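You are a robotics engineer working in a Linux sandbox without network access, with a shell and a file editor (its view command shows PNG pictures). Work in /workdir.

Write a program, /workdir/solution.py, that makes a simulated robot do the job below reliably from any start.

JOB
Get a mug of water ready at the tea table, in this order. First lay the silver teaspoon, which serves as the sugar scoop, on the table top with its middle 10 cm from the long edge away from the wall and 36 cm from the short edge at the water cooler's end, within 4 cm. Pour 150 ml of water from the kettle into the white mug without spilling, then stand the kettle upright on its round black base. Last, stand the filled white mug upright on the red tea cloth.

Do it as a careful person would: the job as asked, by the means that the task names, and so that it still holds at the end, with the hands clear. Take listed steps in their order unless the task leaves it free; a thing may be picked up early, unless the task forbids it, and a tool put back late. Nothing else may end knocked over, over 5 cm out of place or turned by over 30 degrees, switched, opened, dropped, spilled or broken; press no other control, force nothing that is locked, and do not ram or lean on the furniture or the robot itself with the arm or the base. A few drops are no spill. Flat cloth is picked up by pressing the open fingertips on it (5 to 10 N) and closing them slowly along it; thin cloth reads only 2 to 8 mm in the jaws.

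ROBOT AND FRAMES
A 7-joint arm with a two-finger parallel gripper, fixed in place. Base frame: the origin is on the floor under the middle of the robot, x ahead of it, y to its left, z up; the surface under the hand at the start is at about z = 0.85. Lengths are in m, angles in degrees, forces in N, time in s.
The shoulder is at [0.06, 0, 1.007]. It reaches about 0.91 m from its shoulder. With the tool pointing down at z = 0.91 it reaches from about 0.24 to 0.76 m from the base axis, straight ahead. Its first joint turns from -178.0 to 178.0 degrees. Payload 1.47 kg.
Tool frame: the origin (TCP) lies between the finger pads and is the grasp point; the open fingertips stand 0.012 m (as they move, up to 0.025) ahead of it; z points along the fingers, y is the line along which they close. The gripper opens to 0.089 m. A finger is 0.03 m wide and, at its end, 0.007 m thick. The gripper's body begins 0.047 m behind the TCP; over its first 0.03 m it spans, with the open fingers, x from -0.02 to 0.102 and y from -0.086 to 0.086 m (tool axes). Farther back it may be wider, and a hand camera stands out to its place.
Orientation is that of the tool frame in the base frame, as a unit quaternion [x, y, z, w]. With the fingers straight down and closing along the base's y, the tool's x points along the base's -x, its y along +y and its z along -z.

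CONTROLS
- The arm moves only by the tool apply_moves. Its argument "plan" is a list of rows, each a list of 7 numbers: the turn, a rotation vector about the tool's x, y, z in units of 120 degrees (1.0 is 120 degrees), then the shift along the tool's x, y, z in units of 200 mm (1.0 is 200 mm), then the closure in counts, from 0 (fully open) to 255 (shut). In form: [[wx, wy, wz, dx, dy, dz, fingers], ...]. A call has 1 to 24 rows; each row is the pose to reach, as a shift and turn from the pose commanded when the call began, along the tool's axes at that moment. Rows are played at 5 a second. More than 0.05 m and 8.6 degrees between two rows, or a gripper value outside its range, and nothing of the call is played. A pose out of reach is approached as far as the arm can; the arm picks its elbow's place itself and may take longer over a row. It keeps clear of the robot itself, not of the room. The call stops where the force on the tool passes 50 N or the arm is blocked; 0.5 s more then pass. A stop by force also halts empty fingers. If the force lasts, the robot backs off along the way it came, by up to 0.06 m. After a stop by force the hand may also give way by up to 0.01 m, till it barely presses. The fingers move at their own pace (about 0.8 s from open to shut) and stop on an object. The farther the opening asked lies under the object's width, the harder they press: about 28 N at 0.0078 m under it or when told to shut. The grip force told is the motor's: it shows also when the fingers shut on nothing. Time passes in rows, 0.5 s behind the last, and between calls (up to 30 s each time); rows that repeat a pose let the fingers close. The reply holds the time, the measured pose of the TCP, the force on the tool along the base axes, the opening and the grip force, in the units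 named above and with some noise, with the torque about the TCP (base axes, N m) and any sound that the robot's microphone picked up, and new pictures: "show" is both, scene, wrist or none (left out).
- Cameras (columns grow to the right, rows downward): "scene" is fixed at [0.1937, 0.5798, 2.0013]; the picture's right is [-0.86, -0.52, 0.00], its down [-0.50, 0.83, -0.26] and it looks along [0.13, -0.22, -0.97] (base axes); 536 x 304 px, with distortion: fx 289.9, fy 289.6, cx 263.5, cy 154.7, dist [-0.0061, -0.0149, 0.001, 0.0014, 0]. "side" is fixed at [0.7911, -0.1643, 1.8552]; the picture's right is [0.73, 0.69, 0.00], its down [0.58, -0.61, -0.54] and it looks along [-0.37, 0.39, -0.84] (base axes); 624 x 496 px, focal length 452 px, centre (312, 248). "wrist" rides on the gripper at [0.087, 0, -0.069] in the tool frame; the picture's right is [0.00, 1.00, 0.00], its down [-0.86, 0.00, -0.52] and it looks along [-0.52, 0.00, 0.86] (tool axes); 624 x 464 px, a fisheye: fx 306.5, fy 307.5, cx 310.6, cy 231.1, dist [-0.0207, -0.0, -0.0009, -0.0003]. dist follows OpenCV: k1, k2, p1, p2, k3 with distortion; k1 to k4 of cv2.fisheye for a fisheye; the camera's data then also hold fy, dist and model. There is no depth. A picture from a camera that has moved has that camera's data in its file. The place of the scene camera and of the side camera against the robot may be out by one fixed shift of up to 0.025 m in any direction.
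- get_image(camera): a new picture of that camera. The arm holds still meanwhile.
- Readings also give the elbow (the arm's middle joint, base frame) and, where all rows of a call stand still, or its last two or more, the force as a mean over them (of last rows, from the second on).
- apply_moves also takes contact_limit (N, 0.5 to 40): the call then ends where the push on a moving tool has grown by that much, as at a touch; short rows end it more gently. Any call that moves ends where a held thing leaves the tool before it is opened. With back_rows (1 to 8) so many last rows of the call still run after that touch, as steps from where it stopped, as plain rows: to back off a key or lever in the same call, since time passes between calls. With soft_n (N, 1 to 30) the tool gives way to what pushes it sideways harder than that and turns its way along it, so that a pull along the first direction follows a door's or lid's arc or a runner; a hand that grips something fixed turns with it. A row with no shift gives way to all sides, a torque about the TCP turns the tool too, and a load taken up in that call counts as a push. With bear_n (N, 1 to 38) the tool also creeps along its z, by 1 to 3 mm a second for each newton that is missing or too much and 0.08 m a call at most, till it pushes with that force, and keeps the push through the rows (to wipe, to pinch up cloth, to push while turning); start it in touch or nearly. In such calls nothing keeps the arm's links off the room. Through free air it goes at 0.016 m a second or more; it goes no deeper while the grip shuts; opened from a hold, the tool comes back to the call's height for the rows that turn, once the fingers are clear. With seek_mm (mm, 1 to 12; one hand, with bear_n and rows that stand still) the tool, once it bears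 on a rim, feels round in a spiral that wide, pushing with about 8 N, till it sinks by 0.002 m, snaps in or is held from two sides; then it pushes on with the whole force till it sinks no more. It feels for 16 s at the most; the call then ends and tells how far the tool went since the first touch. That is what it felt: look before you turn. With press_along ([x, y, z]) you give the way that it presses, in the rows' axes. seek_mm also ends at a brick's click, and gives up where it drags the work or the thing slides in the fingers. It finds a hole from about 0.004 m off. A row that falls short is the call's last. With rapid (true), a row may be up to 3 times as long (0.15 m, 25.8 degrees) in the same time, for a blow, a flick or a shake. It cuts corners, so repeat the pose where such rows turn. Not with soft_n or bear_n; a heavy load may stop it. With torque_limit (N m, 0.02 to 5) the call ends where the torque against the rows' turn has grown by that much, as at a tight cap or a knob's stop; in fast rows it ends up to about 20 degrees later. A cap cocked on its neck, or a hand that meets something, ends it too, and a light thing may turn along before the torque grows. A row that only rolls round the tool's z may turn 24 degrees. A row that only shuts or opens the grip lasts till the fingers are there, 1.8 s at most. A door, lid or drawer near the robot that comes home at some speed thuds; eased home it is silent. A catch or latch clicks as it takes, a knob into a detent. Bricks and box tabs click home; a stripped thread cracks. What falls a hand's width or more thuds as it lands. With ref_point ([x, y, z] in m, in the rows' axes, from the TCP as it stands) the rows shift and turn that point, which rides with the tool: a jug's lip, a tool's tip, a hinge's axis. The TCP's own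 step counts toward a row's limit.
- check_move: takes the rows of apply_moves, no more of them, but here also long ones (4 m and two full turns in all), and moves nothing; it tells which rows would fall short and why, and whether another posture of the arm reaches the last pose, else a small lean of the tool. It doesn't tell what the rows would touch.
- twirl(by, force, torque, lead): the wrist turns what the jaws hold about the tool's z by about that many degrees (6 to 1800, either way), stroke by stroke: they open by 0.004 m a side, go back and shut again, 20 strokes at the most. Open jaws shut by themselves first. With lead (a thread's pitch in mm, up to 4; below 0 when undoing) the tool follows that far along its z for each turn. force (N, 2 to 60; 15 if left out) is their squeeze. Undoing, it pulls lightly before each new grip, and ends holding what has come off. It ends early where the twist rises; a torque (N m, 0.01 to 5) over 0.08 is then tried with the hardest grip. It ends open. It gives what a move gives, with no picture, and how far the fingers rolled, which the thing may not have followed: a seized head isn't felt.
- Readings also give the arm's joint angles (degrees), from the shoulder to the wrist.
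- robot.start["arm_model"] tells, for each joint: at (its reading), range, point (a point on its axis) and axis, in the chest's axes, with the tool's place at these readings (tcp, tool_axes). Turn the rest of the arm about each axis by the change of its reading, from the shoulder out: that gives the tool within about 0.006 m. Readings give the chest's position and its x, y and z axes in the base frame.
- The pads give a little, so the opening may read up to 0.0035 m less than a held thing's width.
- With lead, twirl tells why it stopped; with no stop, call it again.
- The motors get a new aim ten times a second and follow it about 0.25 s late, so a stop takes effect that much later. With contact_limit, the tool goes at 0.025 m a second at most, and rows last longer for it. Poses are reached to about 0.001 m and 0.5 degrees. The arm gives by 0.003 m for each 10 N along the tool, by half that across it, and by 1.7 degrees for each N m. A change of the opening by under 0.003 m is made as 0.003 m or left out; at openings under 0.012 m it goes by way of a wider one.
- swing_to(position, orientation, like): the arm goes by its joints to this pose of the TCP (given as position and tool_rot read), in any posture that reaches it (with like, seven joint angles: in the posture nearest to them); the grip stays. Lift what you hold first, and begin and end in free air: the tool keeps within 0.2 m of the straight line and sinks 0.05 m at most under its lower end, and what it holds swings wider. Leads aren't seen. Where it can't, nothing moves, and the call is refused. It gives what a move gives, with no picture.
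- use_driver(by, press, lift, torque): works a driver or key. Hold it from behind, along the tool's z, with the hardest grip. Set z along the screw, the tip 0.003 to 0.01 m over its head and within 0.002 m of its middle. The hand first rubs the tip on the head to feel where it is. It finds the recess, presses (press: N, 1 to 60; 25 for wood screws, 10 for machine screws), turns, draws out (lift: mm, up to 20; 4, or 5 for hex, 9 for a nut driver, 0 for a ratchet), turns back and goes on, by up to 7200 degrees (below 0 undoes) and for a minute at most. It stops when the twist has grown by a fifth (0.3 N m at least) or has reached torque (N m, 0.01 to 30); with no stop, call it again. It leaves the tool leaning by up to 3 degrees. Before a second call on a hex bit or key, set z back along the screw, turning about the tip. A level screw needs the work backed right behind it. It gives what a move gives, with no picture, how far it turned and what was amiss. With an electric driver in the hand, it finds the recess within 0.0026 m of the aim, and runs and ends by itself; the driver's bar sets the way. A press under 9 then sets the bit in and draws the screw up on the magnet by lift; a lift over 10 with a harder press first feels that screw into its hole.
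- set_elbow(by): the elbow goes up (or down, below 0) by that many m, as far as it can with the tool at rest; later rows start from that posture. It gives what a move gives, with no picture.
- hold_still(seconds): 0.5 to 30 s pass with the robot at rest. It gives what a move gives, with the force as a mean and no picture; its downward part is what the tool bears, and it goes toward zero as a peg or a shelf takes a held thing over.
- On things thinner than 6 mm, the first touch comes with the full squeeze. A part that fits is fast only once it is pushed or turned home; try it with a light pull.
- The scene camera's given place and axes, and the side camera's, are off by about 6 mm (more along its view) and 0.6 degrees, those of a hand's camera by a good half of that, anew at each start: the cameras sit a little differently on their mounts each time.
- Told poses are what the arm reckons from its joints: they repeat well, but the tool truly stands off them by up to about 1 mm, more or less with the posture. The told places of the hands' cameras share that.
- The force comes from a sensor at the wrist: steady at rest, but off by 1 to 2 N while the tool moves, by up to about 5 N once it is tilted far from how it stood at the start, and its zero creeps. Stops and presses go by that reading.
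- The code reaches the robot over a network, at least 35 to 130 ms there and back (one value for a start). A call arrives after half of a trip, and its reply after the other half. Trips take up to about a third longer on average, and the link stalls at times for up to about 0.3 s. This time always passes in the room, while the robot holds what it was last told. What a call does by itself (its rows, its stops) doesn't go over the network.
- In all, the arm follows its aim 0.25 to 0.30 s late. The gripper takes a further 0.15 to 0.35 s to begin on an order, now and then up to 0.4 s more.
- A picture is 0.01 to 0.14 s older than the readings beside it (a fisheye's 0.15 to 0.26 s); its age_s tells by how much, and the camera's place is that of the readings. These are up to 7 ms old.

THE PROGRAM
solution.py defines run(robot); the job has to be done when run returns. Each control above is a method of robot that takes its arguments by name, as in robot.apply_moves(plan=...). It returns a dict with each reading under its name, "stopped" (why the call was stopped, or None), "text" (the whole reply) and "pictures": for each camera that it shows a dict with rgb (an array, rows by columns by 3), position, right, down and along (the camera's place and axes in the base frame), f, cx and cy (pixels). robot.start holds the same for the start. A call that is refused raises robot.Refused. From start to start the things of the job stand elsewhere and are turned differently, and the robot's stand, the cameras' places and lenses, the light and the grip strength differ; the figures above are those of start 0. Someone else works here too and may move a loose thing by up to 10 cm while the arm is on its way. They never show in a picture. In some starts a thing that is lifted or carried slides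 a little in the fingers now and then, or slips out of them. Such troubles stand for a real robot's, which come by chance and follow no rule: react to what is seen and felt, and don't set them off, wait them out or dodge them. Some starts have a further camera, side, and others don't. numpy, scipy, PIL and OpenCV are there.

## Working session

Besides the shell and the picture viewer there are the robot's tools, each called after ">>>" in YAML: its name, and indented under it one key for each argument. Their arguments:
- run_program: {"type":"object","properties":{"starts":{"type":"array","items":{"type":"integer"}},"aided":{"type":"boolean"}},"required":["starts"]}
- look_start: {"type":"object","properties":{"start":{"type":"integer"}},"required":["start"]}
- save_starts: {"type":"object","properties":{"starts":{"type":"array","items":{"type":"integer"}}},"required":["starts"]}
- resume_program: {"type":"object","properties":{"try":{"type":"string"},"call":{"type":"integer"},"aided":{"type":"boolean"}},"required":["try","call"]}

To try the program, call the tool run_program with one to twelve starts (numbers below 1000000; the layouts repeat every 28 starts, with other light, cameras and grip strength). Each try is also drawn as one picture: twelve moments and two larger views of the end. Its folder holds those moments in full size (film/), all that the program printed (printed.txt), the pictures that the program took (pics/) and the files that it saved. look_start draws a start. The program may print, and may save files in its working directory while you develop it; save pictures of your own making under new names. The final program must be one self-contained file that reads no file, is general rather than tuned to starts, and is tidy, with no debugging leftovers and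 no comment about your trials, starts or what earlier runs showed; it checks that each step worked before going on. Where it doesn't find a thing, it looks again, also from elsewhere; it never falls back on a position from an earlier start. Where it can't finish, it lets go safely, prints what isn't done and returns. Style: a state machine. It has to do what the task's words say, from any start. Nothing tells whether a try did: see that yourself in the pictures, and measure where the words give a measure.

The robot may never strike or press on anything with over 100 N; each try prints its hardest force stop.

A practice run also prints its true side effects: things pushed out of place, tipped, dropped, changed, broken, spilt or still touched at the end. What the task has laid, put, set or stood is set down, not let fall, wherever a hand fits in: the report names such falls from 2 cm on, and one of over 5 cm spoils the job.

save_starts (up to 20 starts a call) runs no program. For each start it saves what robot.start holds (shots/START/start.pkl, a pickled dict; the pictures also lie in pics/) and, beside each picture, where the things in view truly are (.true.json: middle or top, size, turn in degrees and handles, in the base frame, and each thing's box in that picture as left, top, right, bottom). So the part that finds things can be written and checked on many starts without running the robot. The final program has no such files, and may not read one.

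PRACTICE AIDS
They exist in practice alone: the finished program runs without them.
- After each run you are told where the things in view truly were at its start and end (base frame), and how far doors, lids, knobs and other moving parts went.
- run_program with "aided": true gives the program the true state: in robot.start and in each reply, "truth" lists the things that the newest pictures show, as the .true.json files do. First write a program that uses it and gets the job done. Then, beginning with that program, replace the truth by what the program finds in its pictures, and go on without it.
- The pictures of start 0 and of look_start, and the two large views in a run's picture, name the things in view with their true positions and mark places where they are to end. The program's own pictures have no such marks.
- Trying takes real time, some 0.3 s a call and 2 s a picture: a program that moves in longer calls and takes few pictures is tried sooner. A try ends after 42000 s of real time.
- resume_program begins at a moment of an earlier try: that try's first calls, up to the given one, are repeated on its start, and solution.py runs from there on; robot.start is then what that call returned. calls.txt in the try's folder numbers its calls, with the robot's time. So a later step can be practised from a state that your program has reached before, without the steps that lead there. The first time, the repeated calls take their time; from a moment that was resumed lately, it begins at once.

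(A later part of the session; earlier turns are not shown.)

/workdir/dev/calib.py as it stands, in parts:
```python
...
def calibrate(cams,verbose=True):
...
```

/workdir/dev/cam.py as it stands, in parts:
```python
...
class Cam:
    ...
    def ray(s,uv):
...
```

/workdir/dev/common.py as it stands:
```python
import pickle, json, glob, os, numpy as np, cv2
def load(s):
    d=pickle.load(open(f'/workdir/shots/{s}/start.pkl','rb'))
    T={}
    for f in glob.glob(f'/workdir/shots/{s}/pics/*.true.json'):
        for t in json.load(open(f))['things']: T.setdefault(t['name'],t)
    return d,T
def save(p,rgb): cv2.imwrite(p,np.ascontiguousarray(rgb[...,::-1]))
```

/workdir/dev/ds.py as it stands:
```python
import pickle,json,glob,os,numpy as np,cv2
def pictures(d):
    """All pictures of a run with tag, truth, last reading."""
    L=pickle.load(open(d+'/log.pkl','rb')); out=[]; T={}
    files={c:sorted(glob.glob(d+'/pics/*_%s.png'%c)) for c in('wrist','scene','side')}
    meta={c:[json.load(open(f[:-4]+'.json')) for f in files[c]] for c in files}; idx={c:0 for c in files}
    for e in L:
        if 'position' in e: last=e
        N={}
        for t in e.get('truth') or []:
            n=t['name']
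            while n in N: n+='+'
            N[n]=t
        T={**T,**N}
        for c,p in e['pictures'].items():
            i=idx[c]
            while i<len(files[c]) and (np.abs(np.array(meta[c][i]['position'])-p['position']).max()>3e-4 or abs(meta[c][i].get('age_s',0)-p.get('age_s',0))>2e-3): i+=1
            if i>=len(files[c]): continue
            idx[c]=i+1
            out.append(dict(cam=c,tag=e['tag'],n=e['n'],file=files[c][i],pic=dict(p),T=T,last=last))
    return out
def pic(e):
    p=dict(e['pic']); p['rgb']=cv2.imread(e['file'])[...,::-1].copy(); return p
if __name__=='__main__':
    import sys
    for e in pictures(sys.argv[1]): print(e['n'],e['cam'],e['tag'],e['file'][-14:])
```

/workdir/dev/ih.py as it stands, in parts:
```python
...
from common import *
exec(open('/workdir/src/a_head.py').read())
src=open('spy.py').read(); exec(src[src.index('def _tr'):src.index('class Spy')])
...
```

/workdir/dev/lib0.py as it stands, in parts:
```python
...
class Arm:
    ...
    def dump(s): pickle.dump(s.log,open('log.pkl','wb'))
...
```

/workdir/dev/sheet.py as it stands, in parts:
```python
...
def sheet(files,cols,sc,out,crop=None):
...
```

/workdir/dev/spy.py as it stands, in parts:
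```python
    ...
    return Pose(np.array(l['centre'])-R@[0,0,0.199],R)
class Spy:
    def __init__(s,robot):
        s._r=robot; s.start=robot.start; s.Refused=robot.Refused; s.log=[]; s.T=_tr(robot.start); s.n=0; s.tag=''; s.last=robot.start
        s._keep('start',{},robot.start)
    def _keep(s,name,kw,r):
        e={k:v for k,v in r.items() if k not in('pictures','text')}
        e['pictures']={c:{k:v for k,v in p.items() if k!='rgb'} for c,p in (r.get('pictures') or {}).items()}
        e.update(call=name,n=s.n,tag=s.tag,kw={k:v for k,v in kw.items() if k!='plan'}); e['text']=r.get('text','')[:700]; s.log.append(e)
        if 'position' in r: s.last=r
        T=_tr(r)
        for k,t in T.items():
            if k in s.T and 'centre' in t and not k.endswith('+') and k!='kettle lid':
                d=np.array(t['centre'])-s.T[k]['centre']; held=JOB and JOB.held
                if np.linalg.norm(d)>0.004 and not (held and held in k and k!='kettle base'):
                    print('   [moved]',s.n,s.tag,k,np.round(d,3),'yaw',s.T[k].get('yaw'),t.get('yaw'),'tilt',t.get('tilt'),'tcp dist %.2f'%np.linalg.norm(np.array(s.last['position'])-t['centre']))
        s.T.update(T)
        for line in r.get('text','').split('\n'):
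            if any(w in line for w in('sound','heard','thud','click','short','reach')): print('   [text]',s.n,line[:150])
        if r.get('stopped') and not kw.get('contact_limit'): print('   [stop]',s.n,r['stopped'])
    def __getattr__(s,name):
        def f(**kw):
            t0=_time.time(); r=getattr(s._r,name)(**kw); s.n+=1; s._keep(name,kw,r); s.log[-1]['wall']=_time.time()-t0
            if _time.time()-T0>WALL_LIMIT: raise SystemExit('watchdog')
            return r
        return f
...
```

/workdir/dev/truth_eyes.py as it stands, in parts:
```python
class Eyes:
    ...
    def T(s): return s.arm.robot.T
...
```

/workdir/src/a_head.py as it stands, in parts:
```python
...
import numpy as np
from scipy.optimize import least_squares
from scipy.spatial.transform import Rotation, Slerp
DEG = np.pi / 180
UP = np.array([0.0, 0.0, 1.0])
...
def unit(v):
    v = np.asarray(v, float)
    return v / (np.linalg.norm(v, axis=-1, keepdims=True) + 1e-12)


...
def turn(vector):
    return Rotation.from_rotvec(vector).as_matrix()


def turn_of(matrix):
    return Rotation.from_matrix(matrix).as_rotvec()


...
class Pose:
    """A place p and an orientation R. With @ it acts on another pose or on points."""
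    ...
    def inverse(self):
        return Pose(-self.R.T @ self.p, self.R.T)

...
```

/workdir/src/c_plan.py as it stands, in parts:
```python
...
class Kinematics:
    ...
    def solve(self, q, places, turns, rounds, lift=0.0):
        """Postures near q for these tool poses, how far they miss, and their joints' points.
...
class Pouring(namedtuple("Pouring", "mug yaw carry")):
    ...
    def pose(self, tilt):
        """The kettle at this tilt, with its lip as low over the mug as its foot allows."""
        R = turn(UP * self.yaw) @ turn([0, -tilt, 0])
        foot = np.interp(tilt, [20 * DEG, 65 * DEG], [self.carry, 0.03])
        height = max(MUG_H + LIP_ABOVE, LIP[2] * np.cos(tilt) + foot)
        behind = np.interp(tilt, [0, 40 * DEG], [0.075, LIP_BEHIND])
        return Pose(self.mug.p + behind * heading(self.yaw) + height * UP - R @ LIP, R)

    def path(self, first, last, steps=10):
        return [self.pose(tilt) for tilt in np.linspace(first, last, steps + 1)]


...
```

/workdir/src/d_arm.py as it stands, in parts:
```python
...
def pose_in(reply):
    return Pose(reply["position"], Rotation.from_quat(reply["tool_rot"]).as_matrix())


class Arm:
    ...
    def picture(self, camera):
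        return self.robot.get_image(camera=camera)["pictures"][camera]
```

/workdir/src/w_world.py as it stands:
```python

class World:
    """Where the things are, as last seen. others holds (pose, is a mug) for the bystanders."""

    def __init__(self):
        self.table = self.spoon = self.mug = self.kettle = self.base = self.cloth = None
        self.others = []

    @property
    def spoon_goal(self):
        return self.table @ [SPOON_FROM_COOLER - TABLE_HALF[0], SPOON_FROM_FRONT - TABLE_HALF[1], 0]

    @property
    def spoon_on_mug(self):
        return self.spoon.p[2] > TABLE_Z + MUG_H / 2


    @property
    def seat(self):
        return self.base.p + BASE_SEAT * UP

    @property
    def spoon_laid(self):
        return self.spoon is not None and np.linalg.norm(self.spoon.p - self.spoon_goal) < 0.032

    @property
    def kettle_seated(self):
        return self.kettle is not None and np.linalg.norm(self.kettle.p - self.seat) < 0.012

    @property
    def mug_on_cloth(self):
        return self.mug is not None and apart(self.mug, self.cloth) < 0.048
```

View /workdir/dev/sheet.png

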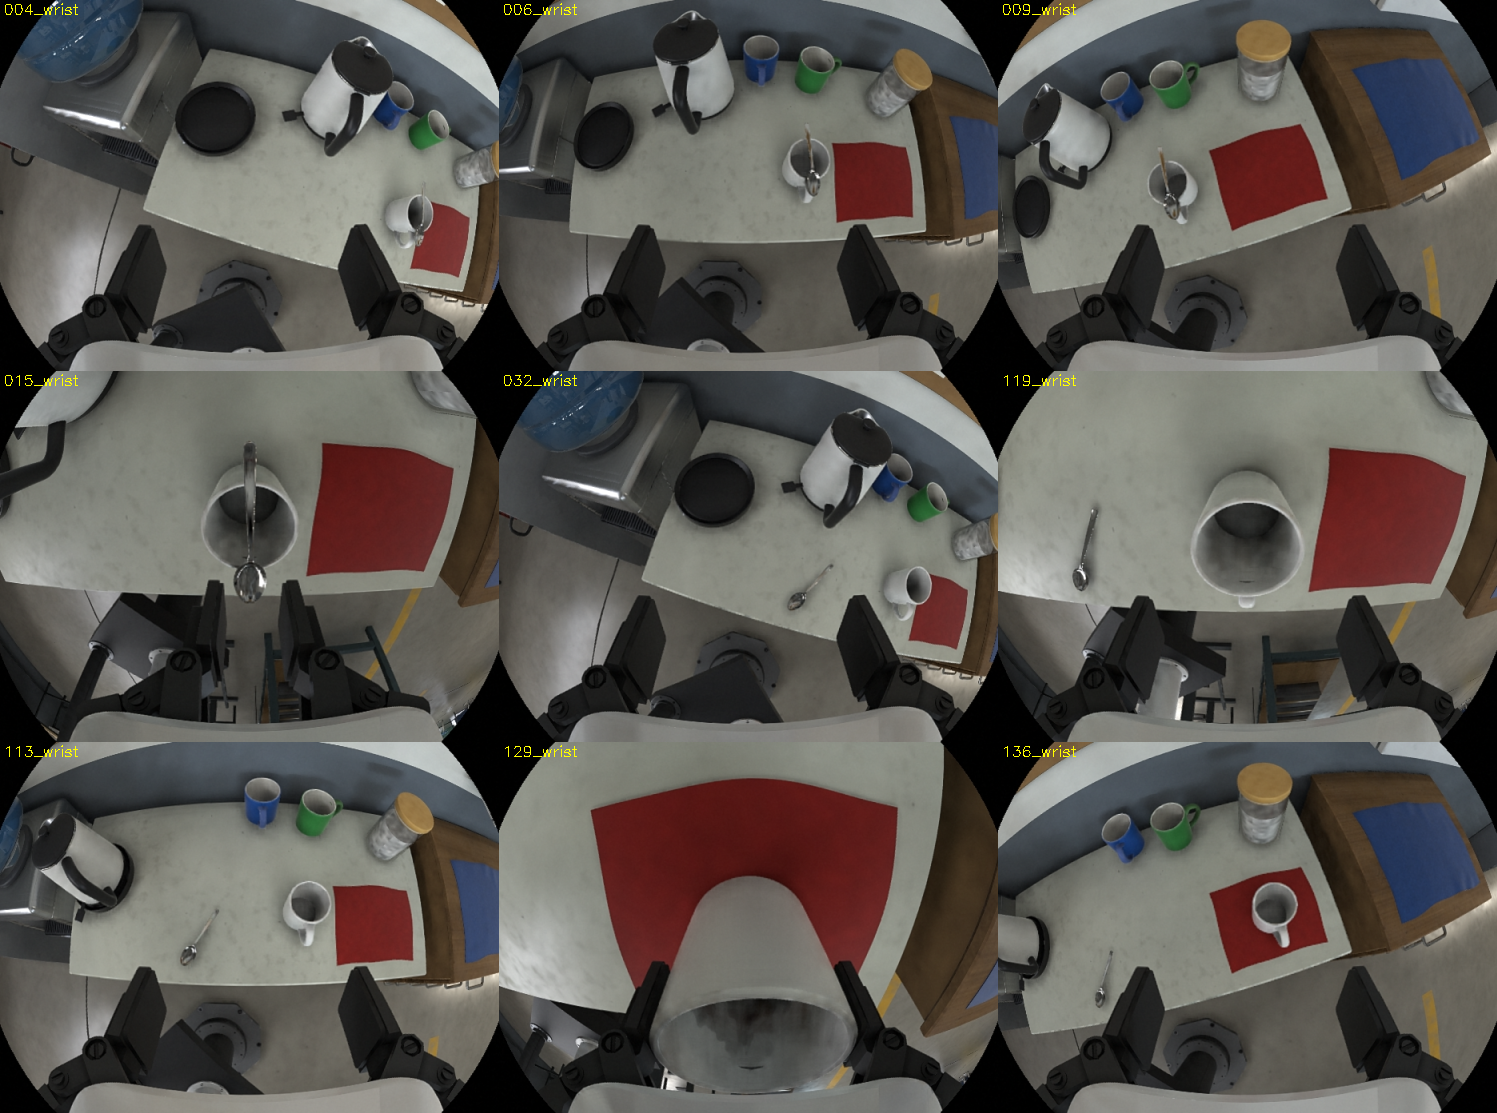

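```bash
cd /workdir/dev; python3 - <<'E'
from ds import *; from sheet import sheet
F=[]
for s in (57,74):
    P=pictures(f'../data/014_start{s}'); print([(e['tag'],e['cam']) for e in P])
    W=[e['file'] for e in P if e['cam']=='wrist'][1:]; S=[e['file'] for e in P if e['cam']=='scene']
    F+=[W[0],W[1],W[3],W[4],W[6],S[2]]
sheet(F,3,0.8,'sheet.png')
E
```

```text
[('', 'scene'), ('', 'wrist'), ('', 'side'), (':survey', 'scene'), ('take_kettle:close kettle', 'wrist'), ('take_kettle:grip', 'wrist'), ('take_kettle:held', 'wrist'), ('pour:mug', 'scene'), ('pour:held', 'wrist'), ('pour:held', 'wrist'), ('pour:mug', 'scene'), ('pour:held', 'wrist'), ('seat_kettle:base', 'scene'), ('seat_kettle:held', 'wrist'), ('seat_kettle:after', 'wrist')]
[('', 'scene'), ('', 'wrist'), ('', 'side'), (':survey', 'scene'), ('take_kettle:close kettle', 'wrist'), ('take_kettle:grip', 'wrist'), ('take_kettle:held', 'wrist'), ('pour:mug', 'scene'), ('pour:held', 'wrist'), ('pour:held', 'wrist'), ('pour:mug', 'scene'), ('pour:held', 'wrist'), ('seat_kettle:base', 'scene'), ('seat_kettle:held', 'wrist'), ('seat_kettle:after', 'wrist')]
```

View /workdir/dev/sheet.png

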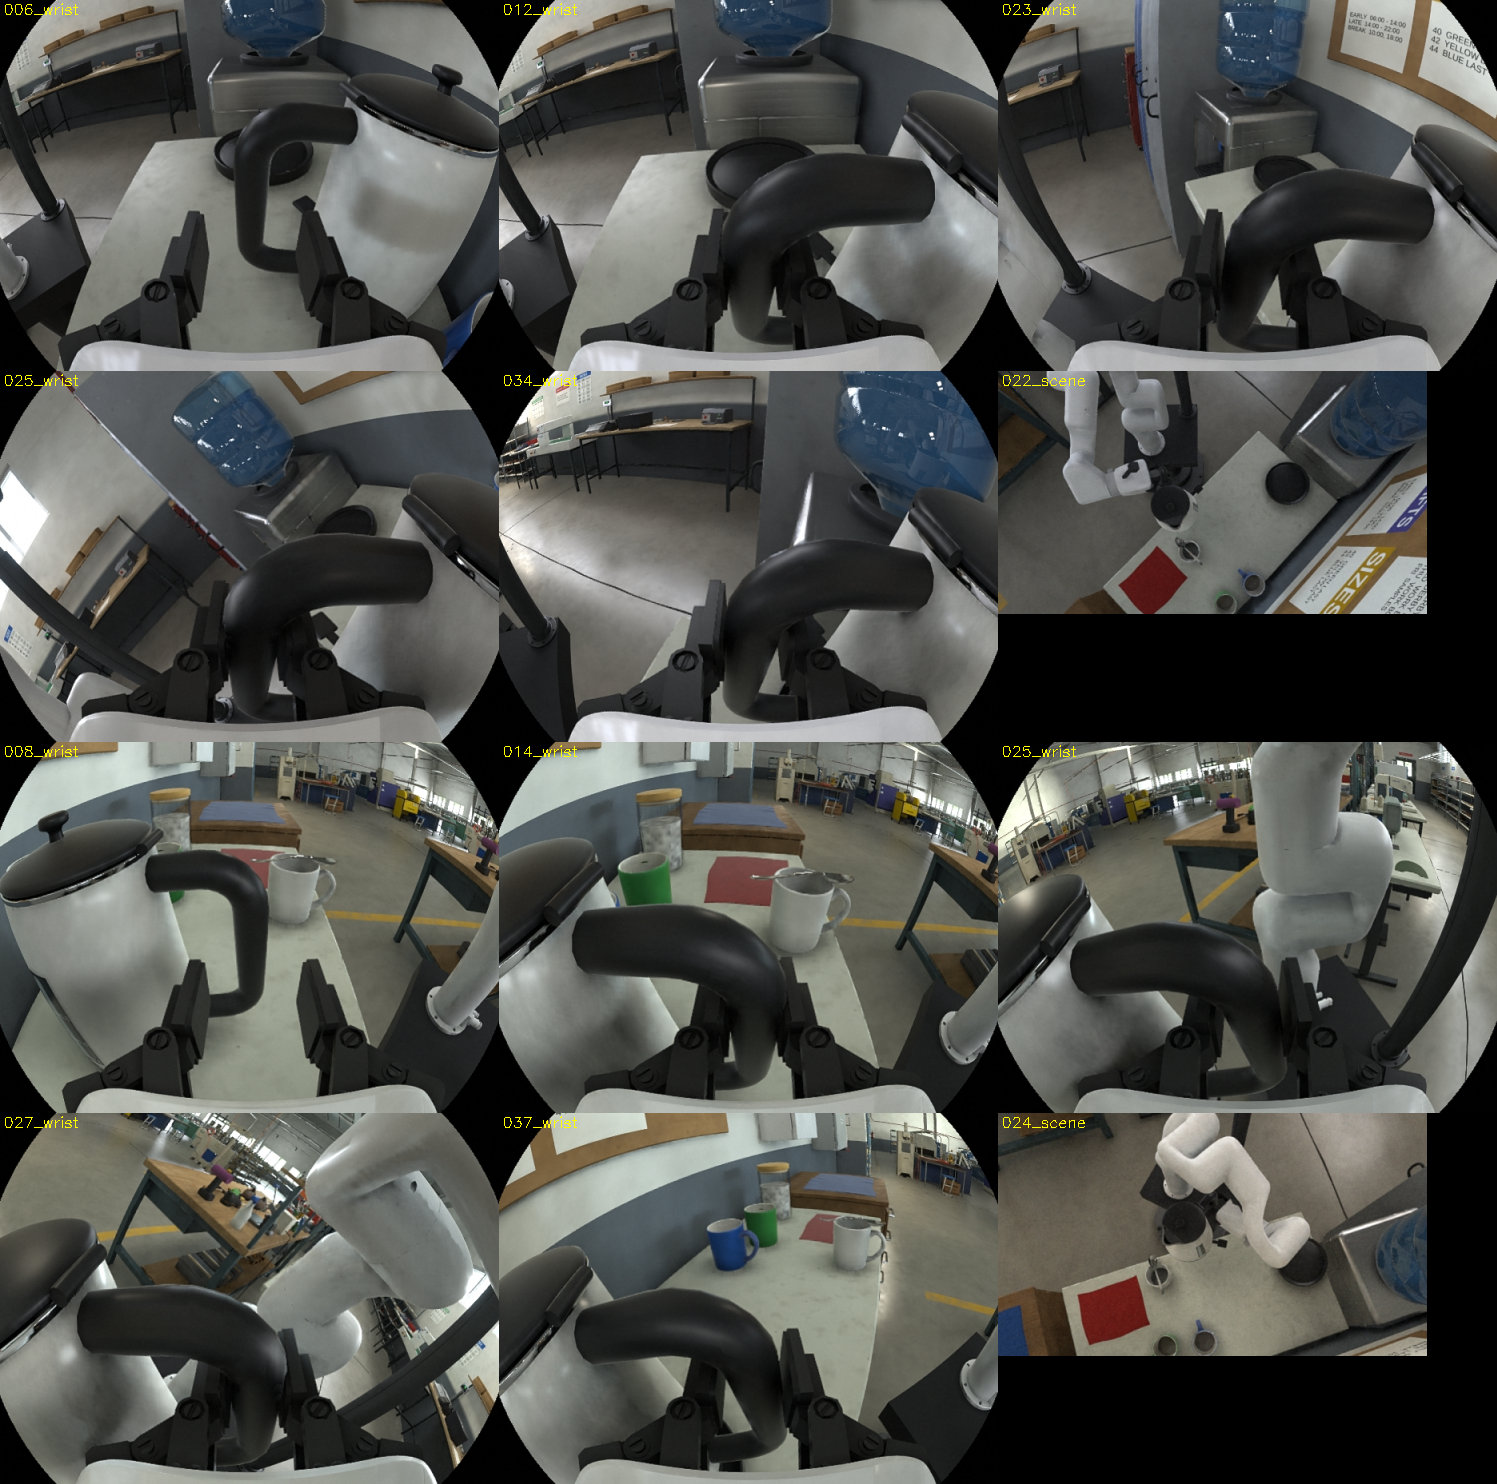

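```bash
cd /workdir/dev; python3 - <<'E'
from common import *; from ds import *
ims=[load(s)[0]['pictures']['wrist']['rgb'].astype(np.float32) for s in range(40)]
print({k:v for k,v in load(0)[0]['pictures']['wrist'].items() if k!='rgb'}); print([round(load(s)[0]['opening'],4) for s in range(0,40,5)])
print(set((p['f'],p['cx'],p['cy']) for p in [load(s)[0]['pictures']['wrist'] for s in range(40)]))
out=[]
for s in (57,74):
    W=[pic(e)['rgb'] for e in pictures(f'../data/013_start{s}') if e['cam']=='wrist'][:4]
    out.append(np.max(W,0))
out.append(np.median(ims,0))
out=[cv2.resize((255*(o[260:464,40:584]/255.)**0.55).astype(np.uint8),None,fx=2.5,fy=2.5,interpolation=cv2.INTER_CUBIC) for o in out]
save('sheet.png',np.vstack(out))
d=load(0)[0]; m=d['arm_model']; print(np.array(m['point'])); print(np.array(m['axis'])); print(m['tcp'],m['tool_axes'],m['at'])
E
```

```text
{'position': array([0.1956, 0.2762, 1.2994]), 'right': array([8.0e-04, 1.0e+00, 1.3e-03]), 'down': array([ 0.856 , -0.0013,  0.517 ]), 'along': array([ 5.17e-01,  7.00e-04, -8.56e-01]), 'f': 306.5, 'cx': 310.6, 'cy': 231.1, 'fy': 307.5, 'dist': array([-0.0207, -0.    , -0.0009, -0.0003]), 'model': 'fisheye', 'age_s': 0.163}
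[0.0888, 0.0888, 0.089, 0.0888, 0.0887, 0.0887, 0.0888, 0.0887]
{(306.5, 310.6, 231.1)}
[[ 0.06    0.      0.    ]
 [ 0.06    0.      0.    ]
 [ 0.0085 -0.059   0.2823]
 [ 0.0406 -0.0199  0.2964]
 [ 0.234   0.2167  0.4693]
 [ 0.234   0.2167  0.4693]
 [ 0.2822  0.2754  0.3723]]
[[ 0.000e+00  0.000e+00  1.000e+00]
 [-7.532e-01  6.578e-01  0.000e+00]
 [-1.759e-01 -2.014e-01  9.636e-01]
 [-7.714e-01  6.363e-01 -7.800e-03]
 [ 6.075e-01  7.401e-01  2.883e-01]
 [-7.728e-01  6.346e-01 -7.000e-04]
 [ 1.000e-04 -9.000e-04 -1.000e+00]]
[0.2822, 0.2752, 0.2225] [[-1.0, 0.001, -0.0001], [0.001, 1.0, -0.0009], [0.0001, -0.0009, -1.0]] [48.87, -15.51, 1.68, 88.75, 0.43, 106.79, -129.34]
```

View /workdir/dev/sheet.png

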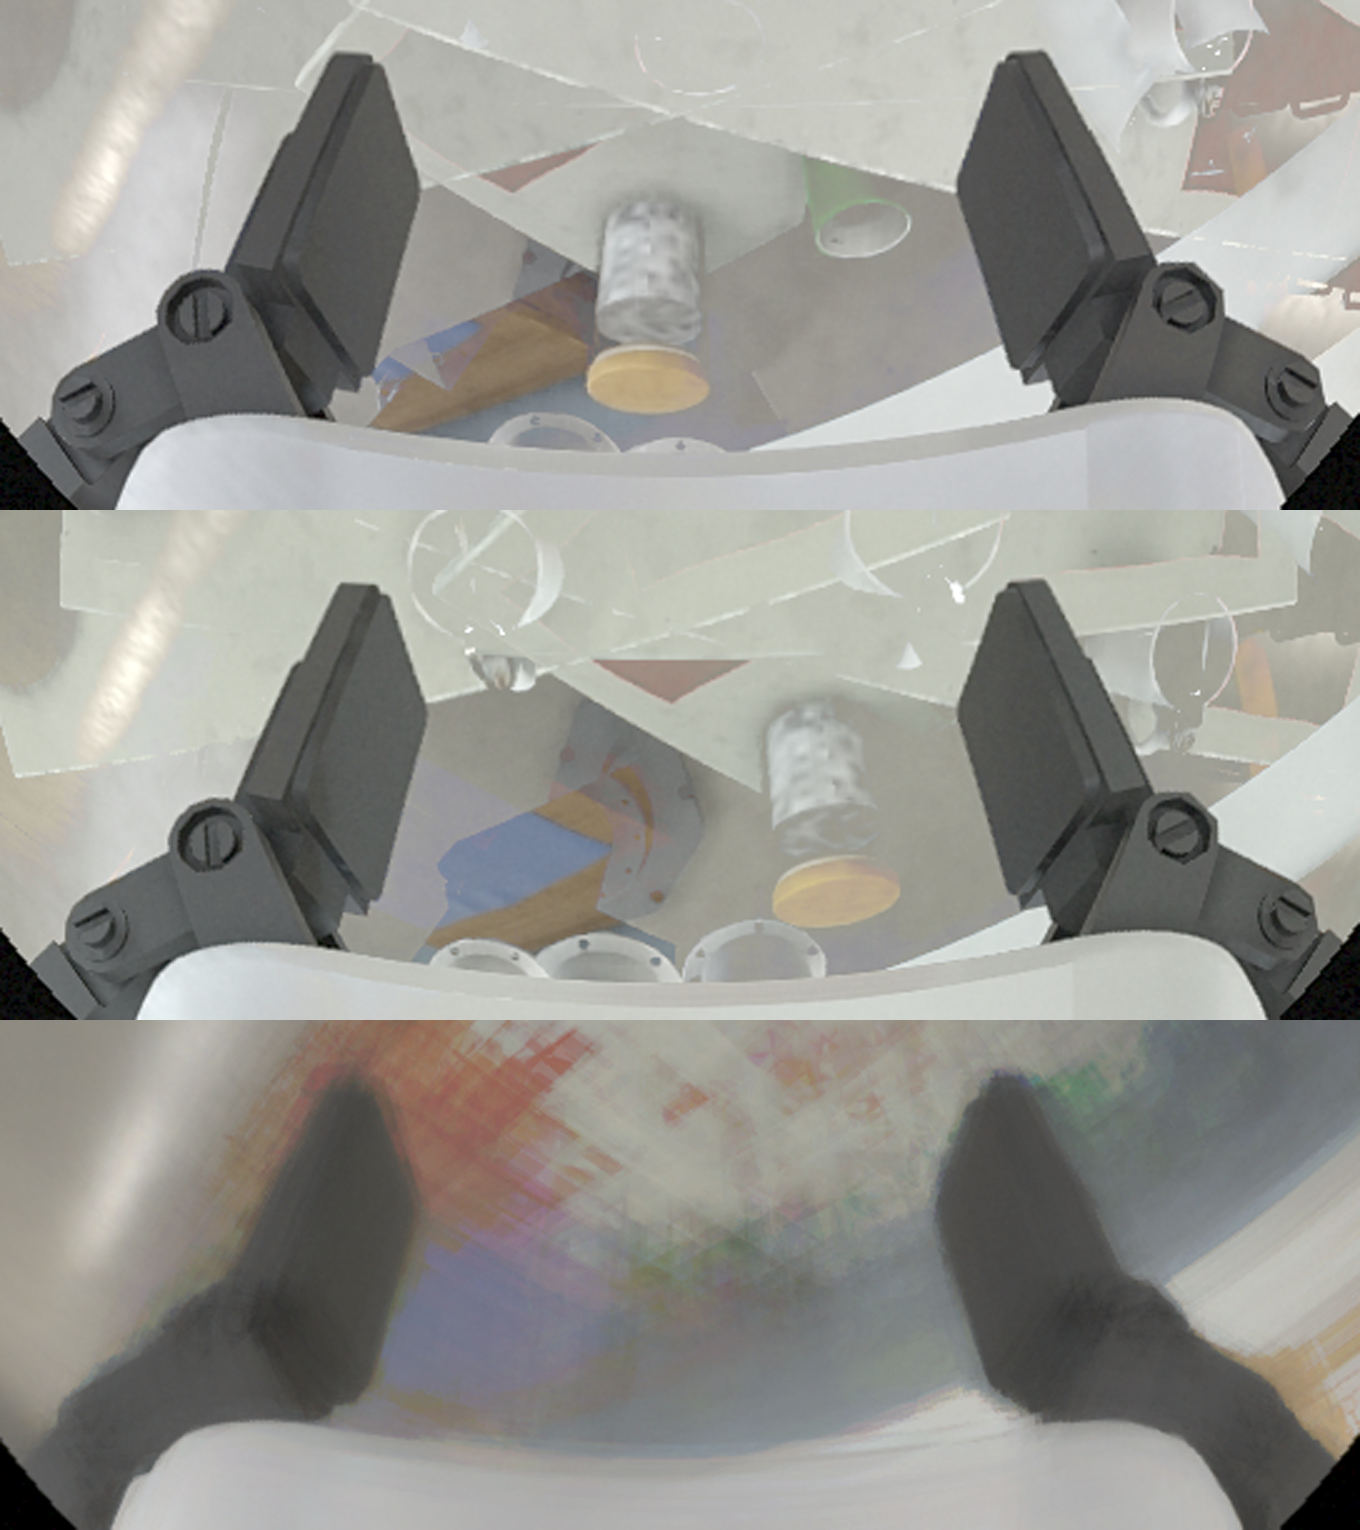

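```bash
cd /workdir/dev; cat > mounts.py <<'E'
from ds import *; from calib import *
import sys
M={}
for s in (57,58,63,65,66,68,69,71,72,74,76,82):
    P=[e for e in pictures(f'../data/013_start{s}') if e['cam']=='wrist' and (e['n']==0 or 'survey' in e['tag'] or 'close' in e['tag'])][:11]
    if os.path.exists(f'../data/014_start{s}'): P+=[e for e in pictures(f'../data/014_start{s}') if e['cam']=='wrist' and ('after' in e['tag'] or 'close' in e['tag'])]
    print(s,len(P),end=' '); M[s]=calibrate([Cam(pic(e)) for e in P])
pickle.dump(M,open('mounts.pkl','wb'))
E
time python3 mounts.py
```

```text
57 13 3040 1226 761 med 0.56 t [-2.1  2.2  2.4] r [-0.08  0.35  0.03] sd [0.21 0.27 0.36 0.03 0.02 0.02]
58 13 3418 1423 800 med 0.75 t [ 0.7  1.4 -2.1] r [ 0.09  0.23 -0.01] sd [0.05 0.21 0.36 0.02 0.01 0.02]
63 13 2800 1113 570 med 0.96 t [2.8 3.7 1.5] r [-0.05  0.48  0.54] sd [0.25 0.33 0.46 0.03 0.03 0.02]
65 13 2798 1093 514 med 1.16 t [ 3.2 -1.3  1.2] r [-0.03 -0.17  0.04] sd [0.23 0.22 0.5  0.03 0.03 0.03]
66 13 2774 1150 612 med 0.88 t [ 2.3 -0.1  1.2] r [-0.13 -0.41  0.6 ] sd [0.28 0.11 0.45 0.02 0.02 0.02]
68 13 3140 1388 822 med 0.66 t [ 2.6 -1.2  3.5] r [ 0.3  -0.38 -0.19] sd [0.25 0.28 0.38 0.03 0.02 0.02]
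69 11 2031 1061 630 med 0.58 t [-2.5 -1.1 -9.8] r [-0.31 -0.07  0.05] sd [0.25 0.44 0.34 0.04 0.03 0.02]
71 10 1739 704 360 med 0.97 t [ 0.9 -0.4  1.5] r [ 0.23  0.64 -0.05] sd [0.28 0.43 0.88 0.04 0.04 0.03]
72 11 2026 991 535 med 0.86 t [6.8 3.4 4.1] r [ 0.26 -0.04 -0.12] sd [0.26 0.44 0.87 0.03 0.02 0.03]
74 13 2942 1002 552 med 0.79 t [-1.4 -1.2  2.9] r [ 0.03 -0.21  0.07] sd [0.22 0.33 0.7  0.03 0.02 0.02]
76 11 2098 741 384 med 0.93 t [-1.7 -1.2 -0.1] r [0.28 0.17 0.1 ] sd [0.23 0.37 0.38 0.04 0.02 0.03]
82 5 475 254 131 med 0.97 t [ 2.5  1.1 -3.5] r [-0.16  0.19  0.  ] sd [0.53 0.33 1.87 0.03 0.03 0.05]
real	0m40.288s
user	1m4.593s
sys	0m1.435s
```

```bash
cd /workdir; cat > src/b_a_views.py <<'E'


# ---------------------------------------------------------------------------------------------
# Pictures, and the two ways of reading them: probing for colours and fitting outlines
# ---------------------------------------------------------------------------------------------

def ramp(value, low, high):
    return np.clip((value - low) / (high - low), 0, 1)


def blur(image, sigma):
    return cv2.GaussianBlur(image, (0, 0), sigma)


def read(image, pixels):
    """The image's values at these pixels, interpolated."""
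    return map_coordinates(image, [pixels[..., 1], pixels[..., 0]], order=1, mode="nearest")


class View:
    """A picture with its camera. mount is how the camera truly stands off its told place."""

    def __init__(self, picture, mount=Pose()):
        u, _, v = np.linalg.svd(np.column_stack([picture[k] for k in ("right", "down", "along")]))
        self.pose = Pose(picture["position"], u @ v) @ mount
        self.focal = np.array([picture["f"], picture.get("fy", picture["f"])])
        self.centre = np.array([picture["cx"], picture["cy"]])
        self.fisheye = picture.get("model") == "fisheye"
        self.dist = picture.get("dist", np.zeros(5))
        self.rgb = blur(np.asarray(picture["rgb"], np.float32), 0.6)
        self.usable = np.zeros(self.rgb.shape[:2], np.uint8)
        self.usable[3:-3, 3:-3] = 1
        if self.fisheye:
            rows, columns = np.indices(self.usable.shape)
            self.usable[np.hypot(columns - self.centre[0], rows - self.centre[1]) > 305] = 0
        self.balance(np.percentile(self.rgb.mean(2), 80))

    def balance(self, table_colour):
        """Works out the cues, from colours scaled so that the table top reads as 1."""
        tone = self.rgb / np.float32(table_colour)
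        red, green, blue = np.moveaxis(tone, 2, 0)
        grey, top = tone.mean(2), tone.max(2) + 0.1
        chroma = (tone.max(2) - tone.min(2)) / top
        detail = np.abs(grey - blur(grey, 2))
        self.cues = {
            "grey": grey,
            "dark": ramp(top, 0.65, 0.45),
            "red": ramp((red - np.maximum(green, blue)) / top, 0.36, 0.5),
            "tan": ramp((green - blue) / top, 0.1, 0.2) * ramp((red - green) / top, 0.08, 0.16),
            "vivid": ramp((np.maximum(green, blue) - red) / top, 0.25, 0.42),
            "plain": ramp(chroma, 0.09, 0.03) * ramp(np.abs(grey - 1), 0.35, 0.15),
            "busy": ramp(blur(detail, 1), 0.01, 0.08)}

    def project(self, points):
        x, y, z = np.moveaxis((points - self.pose.p) @ self.pose.R, -1, 0)
        k = self.dist
        if self.fisheye:
            r = np.hypot(x, y) + 1e-9
            angle = np.arctan2(r, z)
            scale = angle * np.polyval([k[3], k[2], k[1], k[0], 1], np.minimum(angle, 1.4) ** 2) / r
            flat = [x * scale, y * scale]
        else:
            x, y = x / np.maximum(z, 1e-3), y / np.maximum(z, 1e-3)
            r2 = np.minimum(x * x + y * y, 2)
            scale = np.polyval([k[4], k[1], k[0], 1], r2)
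            flat = [x * scale + 2 * k[2] * x * y + k[3] * (r2 + 2 * x * x),
                    y * scale + 2 * k[3] * x * y + k[2] * (r2 + 2 * y * y)]
        return np.stack(flat, -1) * self.focal + self.centre

    def sees(self, pixels):
        limits = np.array(self.usable.shape[::-1]) - 1
        column, row = np.moveaxis(np.clip(pixels + 0.5, 0, limits).astype(int), -1, 0)
        return self.usable[row, column] > 0

    def without(self, *bodies):
        """This view, less what these convex bodies cover. Each is given as points."""
        view = copy.copy(self)
        view.usable = self.usable.copy()
        for points in bodies:
            hull = cv2.convexHull(np.clip(self.project(points), -5000, 5000).astype(np.int32))
            cv2.fillConvexPoly(view.usable, hull, 0)
        return view

    def edges(self, pose, outline, reach):
        """Looks for the picture's edges within reach pixels of a thing's outline.

        Gives the outline's points in view, the normals there, the edges' places along these
        normals and how clear each edge is.
        """
        points, tangents, outward, signs = outline(pose.inverse() @ self.pose.p)
        pixels, ahead, out = (self.project(pose @ (points + 1e-4 * d))
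                              for d in (0, tangents, outward))
        normals = unit((ahead - pixels) @ [[0, 1], [-1, 0]])
        normals *= np.sign(np.sum(normals * (out - pixels), 1))[:, None]
        seen = self.sees(pixels + 2 * normals) & self.sees(pixels - 2 * normals)
        points, pixels, normals, signs = points[seen], pixels[seen], normals[seen], signs[seen]
        offsets = np.arange(-reach - 1.5, reach + 1.6, 0.5)
        profiles = read(self.cues["grey"], pixels[:, None] + offsets[:, None] * normals[:, None])
        rise = (profiles[:, 4:] - profiles[:, :-4]) / (profiles[:, 4:] + profiles[:, :-4] + 0.4)
        rise, offsets = np.where(signs[:, None], signs[:, None] * rise, np.abs(rise)), offsets[2:-2]
        peaks = (rise[:, 1:-1] >= rise[:, :-2]) & (rise[:, 1:-1] > rise[:, 2:])
        appeal = peaks * np.sqrt(np.maximum(rise[:, 1:-1], 0)) / (1 + (offsets[1:-1] / reach) ** 2)
        best, each = appeal.argmax(1) + 1, np.arange(len(points))
        before, peak, after = (rise[each, best + i] for i in (-1, 0, 1))
        fine = np.clip(0.25 * (after - before) / np.maximum(2 * peak - before - after, 1e-6), -1, 1)
        clarity = ramp(peak, 0.008, 0.04) * peaks.any(1)
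        return points, normals, np.sum(pixels * normals, 1) + offsets[best] + fine, clarity


def fit(views, outline, pose, spread, reaches, frame=None):
    """Moves a thing till its outline lies on the pictures' edges.

    spread tells how far it may be off: three shifts and three turns, in frame or else in its
    own. Gives its pose and the share of its outline that is borne out.
    """
    frame, spread = frame or pose, np.array(spread)
    within = frame.inverse() @ pose

    def moved(x):
        return frame @ Pose(x[:3] * spread[:3], turn(x[3:] * spread[3:])) @ within

    def misses(x):
        at = moved(x)
        return np.concatenate([np.sum(view.project(at @ points) * normals, 1) - places
                               for view, (points, normals, places, _) in zip(views, found)])

    x = np.zeros(6)
    for reach in reaches:
        found = [view.edges(moved(x), outline, reach) for view in views]
        clarity = np.concatenate([edges[3] for edges in found])
        if len(clarity) < 12:
            return pose, 0.0
        for _ in range(4):
            miss = misses(x)
            slopes = np.column_stack([(misses(x + 0.01 * step) - miss) / 0.01 for step in np.eye(6)])
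            weighted = slopes.T * clarity / (1 + (3 * miss / reach) ** 2) ** 2
            x = x - np.linalg.solve(weighted @ slopes + 4 * np.eye(6), weighted @ miss + 4 * x)
    return moved(x), np.mean((np.abs(misses(x)) < 1.5) & (clarity > 0.2))


def probe(views, cue, points, least=0.4):
    """The cue's mean over each set of points (sets, points, 3), for each view that shows it."""
    means = []
    for view in views:
        pixels = view.project(points)
        seen = view.sees(pixels)
        mean = np.sum(read(view.cues[cue], pixels) * seen, -1) / np.maximum(seen.sum(-1), 1)
        means.append(np.ma.masked_where(seen.mean(-1) < least, mean))
    return np.ma.array(means)


def spread_over(places, yaws, points):
    """The points of a thing for each of its places and yaws."""
    return places[:, None] + points @ turn(np.outer(yaws, UP)).transpose(0, 2, 1)
E
sed -i 's/^from scipy.optimize import least_squares/from scipy.ndimage import map_coordinates/' src/a_head.py
```

```text
(no output)
```

```bash
cd /workdir/dev; cat > vs.py <<'E'
from ds import *
from common import save,load
import sys,time
from scipy.optimize import least_squares
def src(*fs): return ''.join(open(f).read() for f in fs)
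exec(src('/workdir/src/a_head.py','/workdir/src/w_world.py',*sorted(glob.glob('/workdir/src/b_*.py'))))
SIFT={s:Pose(x[:3],turn(x[3:])) for s,x in pickle.load(open('/workdir/dev/mounts.pkl','rb')).items()}
def pose_in(r): return Pose(r['position'],Rotation.from_quat(r['tool_rot']).as_matrix())
_s=open('/workdir/dev/spy.py').read(); exec(_s[_s.index('def _tr'):_s.index('class Spy')])
def draw(view,items,sc=2,gamma=0.7):
    im=cv2.resize((255*np.clip(view.rgb/255,0,1)**gamma*(0.55+0.45*view.usable[...,None])).astype(np.uint8),None,fx=sc,fy=sc,interpolation=cv2.INTER_CUBIC)
    for P,col in items:
        for u in view.project(P): cv2.circle(im,tuple(np.round(((u+0.5)*sc-0.5)*16).astype(int).tolist()),14,col,-1,cv2.LINE_AA,4)
    return im
def tile(ims,cols,f='sheet.png'):
    H=max(i.shape[0] for i in ims);W=max(i.shape[1] for i in ims); M=np.zeros((H*((len(ims)+cols-1)//cols),W*cols,3),np.uint8)
    for k,i in enumerate(ims): M[k//cols*H:k//cols*H+i.shape[0],k%cols*W:k%cols*W+i.shape[1]]=i
    save(f,M)
E
cat > fm.py <<'E'
from vs import *
from cam import Cam
V={}
for s in SIFT:
    P=[e for e in pictures(f'../data/013_start{s}') if e['cam']=='wrist'][:4]
    p=pic(P[0]); p['rgb']=np.max([pic(e)['rgb'] for e in P],0); V[s]=(p,pose_in(P[0]['last']))
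p,tool=V[57]; v=View(p,SIFT[57]); c=Cam(p); c.p,c.R=v.pose.p,v.pose.R
def back(u,x):
    o=tool.inverse()@c.p; d=tool.R.T@c.ray(np.array(u,float)); return o+d*(x-o[0])/d[0]
for u,x in (((444,281),.015),((458,281),.015),((437,286),.015),((423,334),-.015),((445,406),-.015),((499,362),.015),((530,384),.008),((564,403),.008)): print(u,np.round(back(u,x),4))
E
python3 fm.py
```

```text
(444, 281) [0.015  0.0476 0.0095]
(458, 281) [0.015  0.0535 0.009 ]
(437, 286) [0.015  0.0439 0.007 ]
(423, 334) [-0.015   0.0469  0.0097]
(445, 406) [-0.015   0.0468 -0.026 ]
(499, 362) [ 0.015   0.0535 -0.0287]
(530, 384) [ 0.008   0.0673 -0.0359]
(564, 403) [ 0.008   0.0778 -0.0473]
```

```bash
cd /workdir/dev; cat > fm2.py <<'E'
from vs import *
V={}
for s in SIFT:
    P=[e for e in pictures(f'../data/013_start{s}') if e['cam']=='wrist'][:4]
    p=pic(P[0]); p['rgb']=np.max([pic(e)['rgb'] for e in P],0); V[s]=(p,pose_in(P[0]['last']))
S=np.array([[(-.015,.0468,-.022),(-.015,.0468,.006),(-1,-1,0)],
 [(-.011,.0468,.0097),(.009,.0468,.0097),(0,-1,1)],
 [(.015,.049,.0093),(.015,.052,.0093),(1,0,1)],
 [(.015,.0535,.006),(.015,.0535,-.026),(0,1,0)],
 [(.008,.0685,-.037),(.008,.0765,-.046),(0,1,1)]])
N=[12,12,4,14,8]
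def outl(S,sides=(1,-1)):
    P=[];T=[];O=[]
    for sd in sides:
        for (a,b,o),n in zip(S*[1,sd,1],N): P.append(np.linspace(a,b,n)); T.append(np.tile(unit(b-a),(n,1))); O.append(np.tile(o,(n,1)))
    P,T,O=map(np.vstack,(P,T,O)); return lambda eye:(P,T,O,np.ones(len(P)))
def mod(x):
    R=S.copy(); x=x.reshape(5,2)
    for i,ax in enumerate((1,2,2,1,2)): R[i,:2,ax]+=x[i]
    return R
x=np.zeros(10); views={s:View(V[s][0],SIFT[s]) for s in V}
for it in range(3):
    F={}
    for s,v in views.items():
        pose,q=fit([v],outl(mod(x)),V[s][1],[.003]*3+[.0005]*3,(12,6,3),v.pose); 
        v2=copy.copy(v); v2.usable=np.ones_like(v.usable); F[s]=v2.edges(pose,outl(mod(x)),3)
    def res(x):
        P=outl(mod(x))(0)[0]
        return np.concatenate([(np.sum(views[s].project(V[s][1]@P)*F[s][1],1)-F[s][2])*F[s][3] for s in views])
    x=least_squares(res,x,loss='soft_l1',f_scale=2,x_scale=1e-3).x; print(np.round(x*1000,2),np.abs(res(x)).mean())
print(np.round(mod(x)[:,:2],4).tolist())
ims=[]; E=[]
for s in V:
    v=View(V[s][0]); tool=V[s][1]
    pose,q=fit([v],outl(mod(x)),tool,[.004]*3+[.006]*3,(24,12,6,3,2),v.pose)
    m=v.pose.inverse()@tool@pose.inverse()@v.pose
    E.append(np.r_[(m.p-SIFT[s].p)*1000,turn_of(m.R@SIFT[s].R.T)/DEG])
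    print(s,'q %.2f'%q,np.round(m.p*1000,1),np.round(turn_of(m.R)/DEG,2),'err',np.round(E[-1],2))
    if s in(57,69,72): ims.append(draw(v,[(pose@outl(mod(x))(0)[0],(255,0,0))],2.5)[650:1100,100:1460])
print(np.std(E,0)); tile(ims,1)
E
python3 fm2.py
```

```text
[-2.04 -2.09  2.84  2.81 -0.39 -0.16 -2.01 -2.68 -3.22 -2.7 ] 2.127004477990676
[-2.29 -2.24  3.04  3.09 -0.21 -0.46 -1.77 -2.9  -3.06 -2.95] 2.297481826513018
[-2.31 -2.24  3.05  3.05 -0.14 -0.88 -1.78 -2.6  -2.96 -3.19] 2.342521757652765
[[[-0.015, 0.0445, -0.022], [-0.015, 0.0446, 0.006]], [[-0.011, 0.0468, 0.0128], [0.009, 0.0468, 0.0128]], [[0.015, 0.049, 0.0092], [0.015, 0.052, 0.0084]], [[0.015, 0.0517, 0.006], [0.015, 0.0509, -0.026]], [[0.008, 0.0685, -0.04], [0.008, 0.0765, -0.0492]]]
57 q 0.79 [-2.4  3.3  2.8] [-0.08 -0.01  0.03] err [-0.32  1.04  0.45  0.   -0.35  0.01]
58 q 0.81 [ 2.2  1.  -0.3] [-0.07  0.05 -0.  ] err [ 1.52 -0.35  1.79 -0.17 -0.18  0.01]
63 q 0.76 [2.5 4.8 1.6] [-0.01  0.19  0.26] err [-0.3   1.1   0.06  0.04 -0.29 -0.28]
65 q 0.82 [ 1.2 -0.   1.3] [-0.01  0.02  0.  ] err [-2.02  1.24  0.09  0.02  0.19 -0.03]
66 q 0.75 [-1.2 -0.1 -2.2] [-0.05  0.04  0.14] err [-3.45  0.03 -3.4   0.08  0.45 -0.46]
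68 q 0.77 [ 1.1 -2.2  3.7] [ 0.04 -0.05 -0.11] err [-1.48 -1.05  0.19 -0.26  0.32  0.08]
69 q 0.66 [-3.8 -1.3 -9.1] [-0.03 -0.06  0.01] err [-1.3  -0.17  0.66  0.28  0.01 -0.03]
71 q 0.76 [ 1.5 -1.5  4.4] [0.06 0.11 0.11] err [ 0.59 -1.07  2.91 -0.18 -0.52  0.16]
72 q 0.81 [6.2 4.  0.5] [-0.08  0.07 -0.07] err [-0.6   0.56 -3.63 -0.34  0.11  0.06]
74 q 0.80 [-3.6  0.3  2.4] [-0.05 -0.07  0.01] err [-2.15  1.52 -0.54 -0.08  0.14 -0.06]
76 q 0.77 [-1.5  0.6 -7.1] [-0.07  0.05  0.13] err [ 0.2   1.82 -7.01 -0.35 -0.13  0.03]
82 q 0.79 [ 3.2 -0.9 -1.8] [-0.05  0.07  0.02] err [ 0.68 -1.94  1.68  0.1  -0.12  0.02]
[1.35356357 1.12989653 2.66984109 0.18377923 0.27505874 0.15887743]
```

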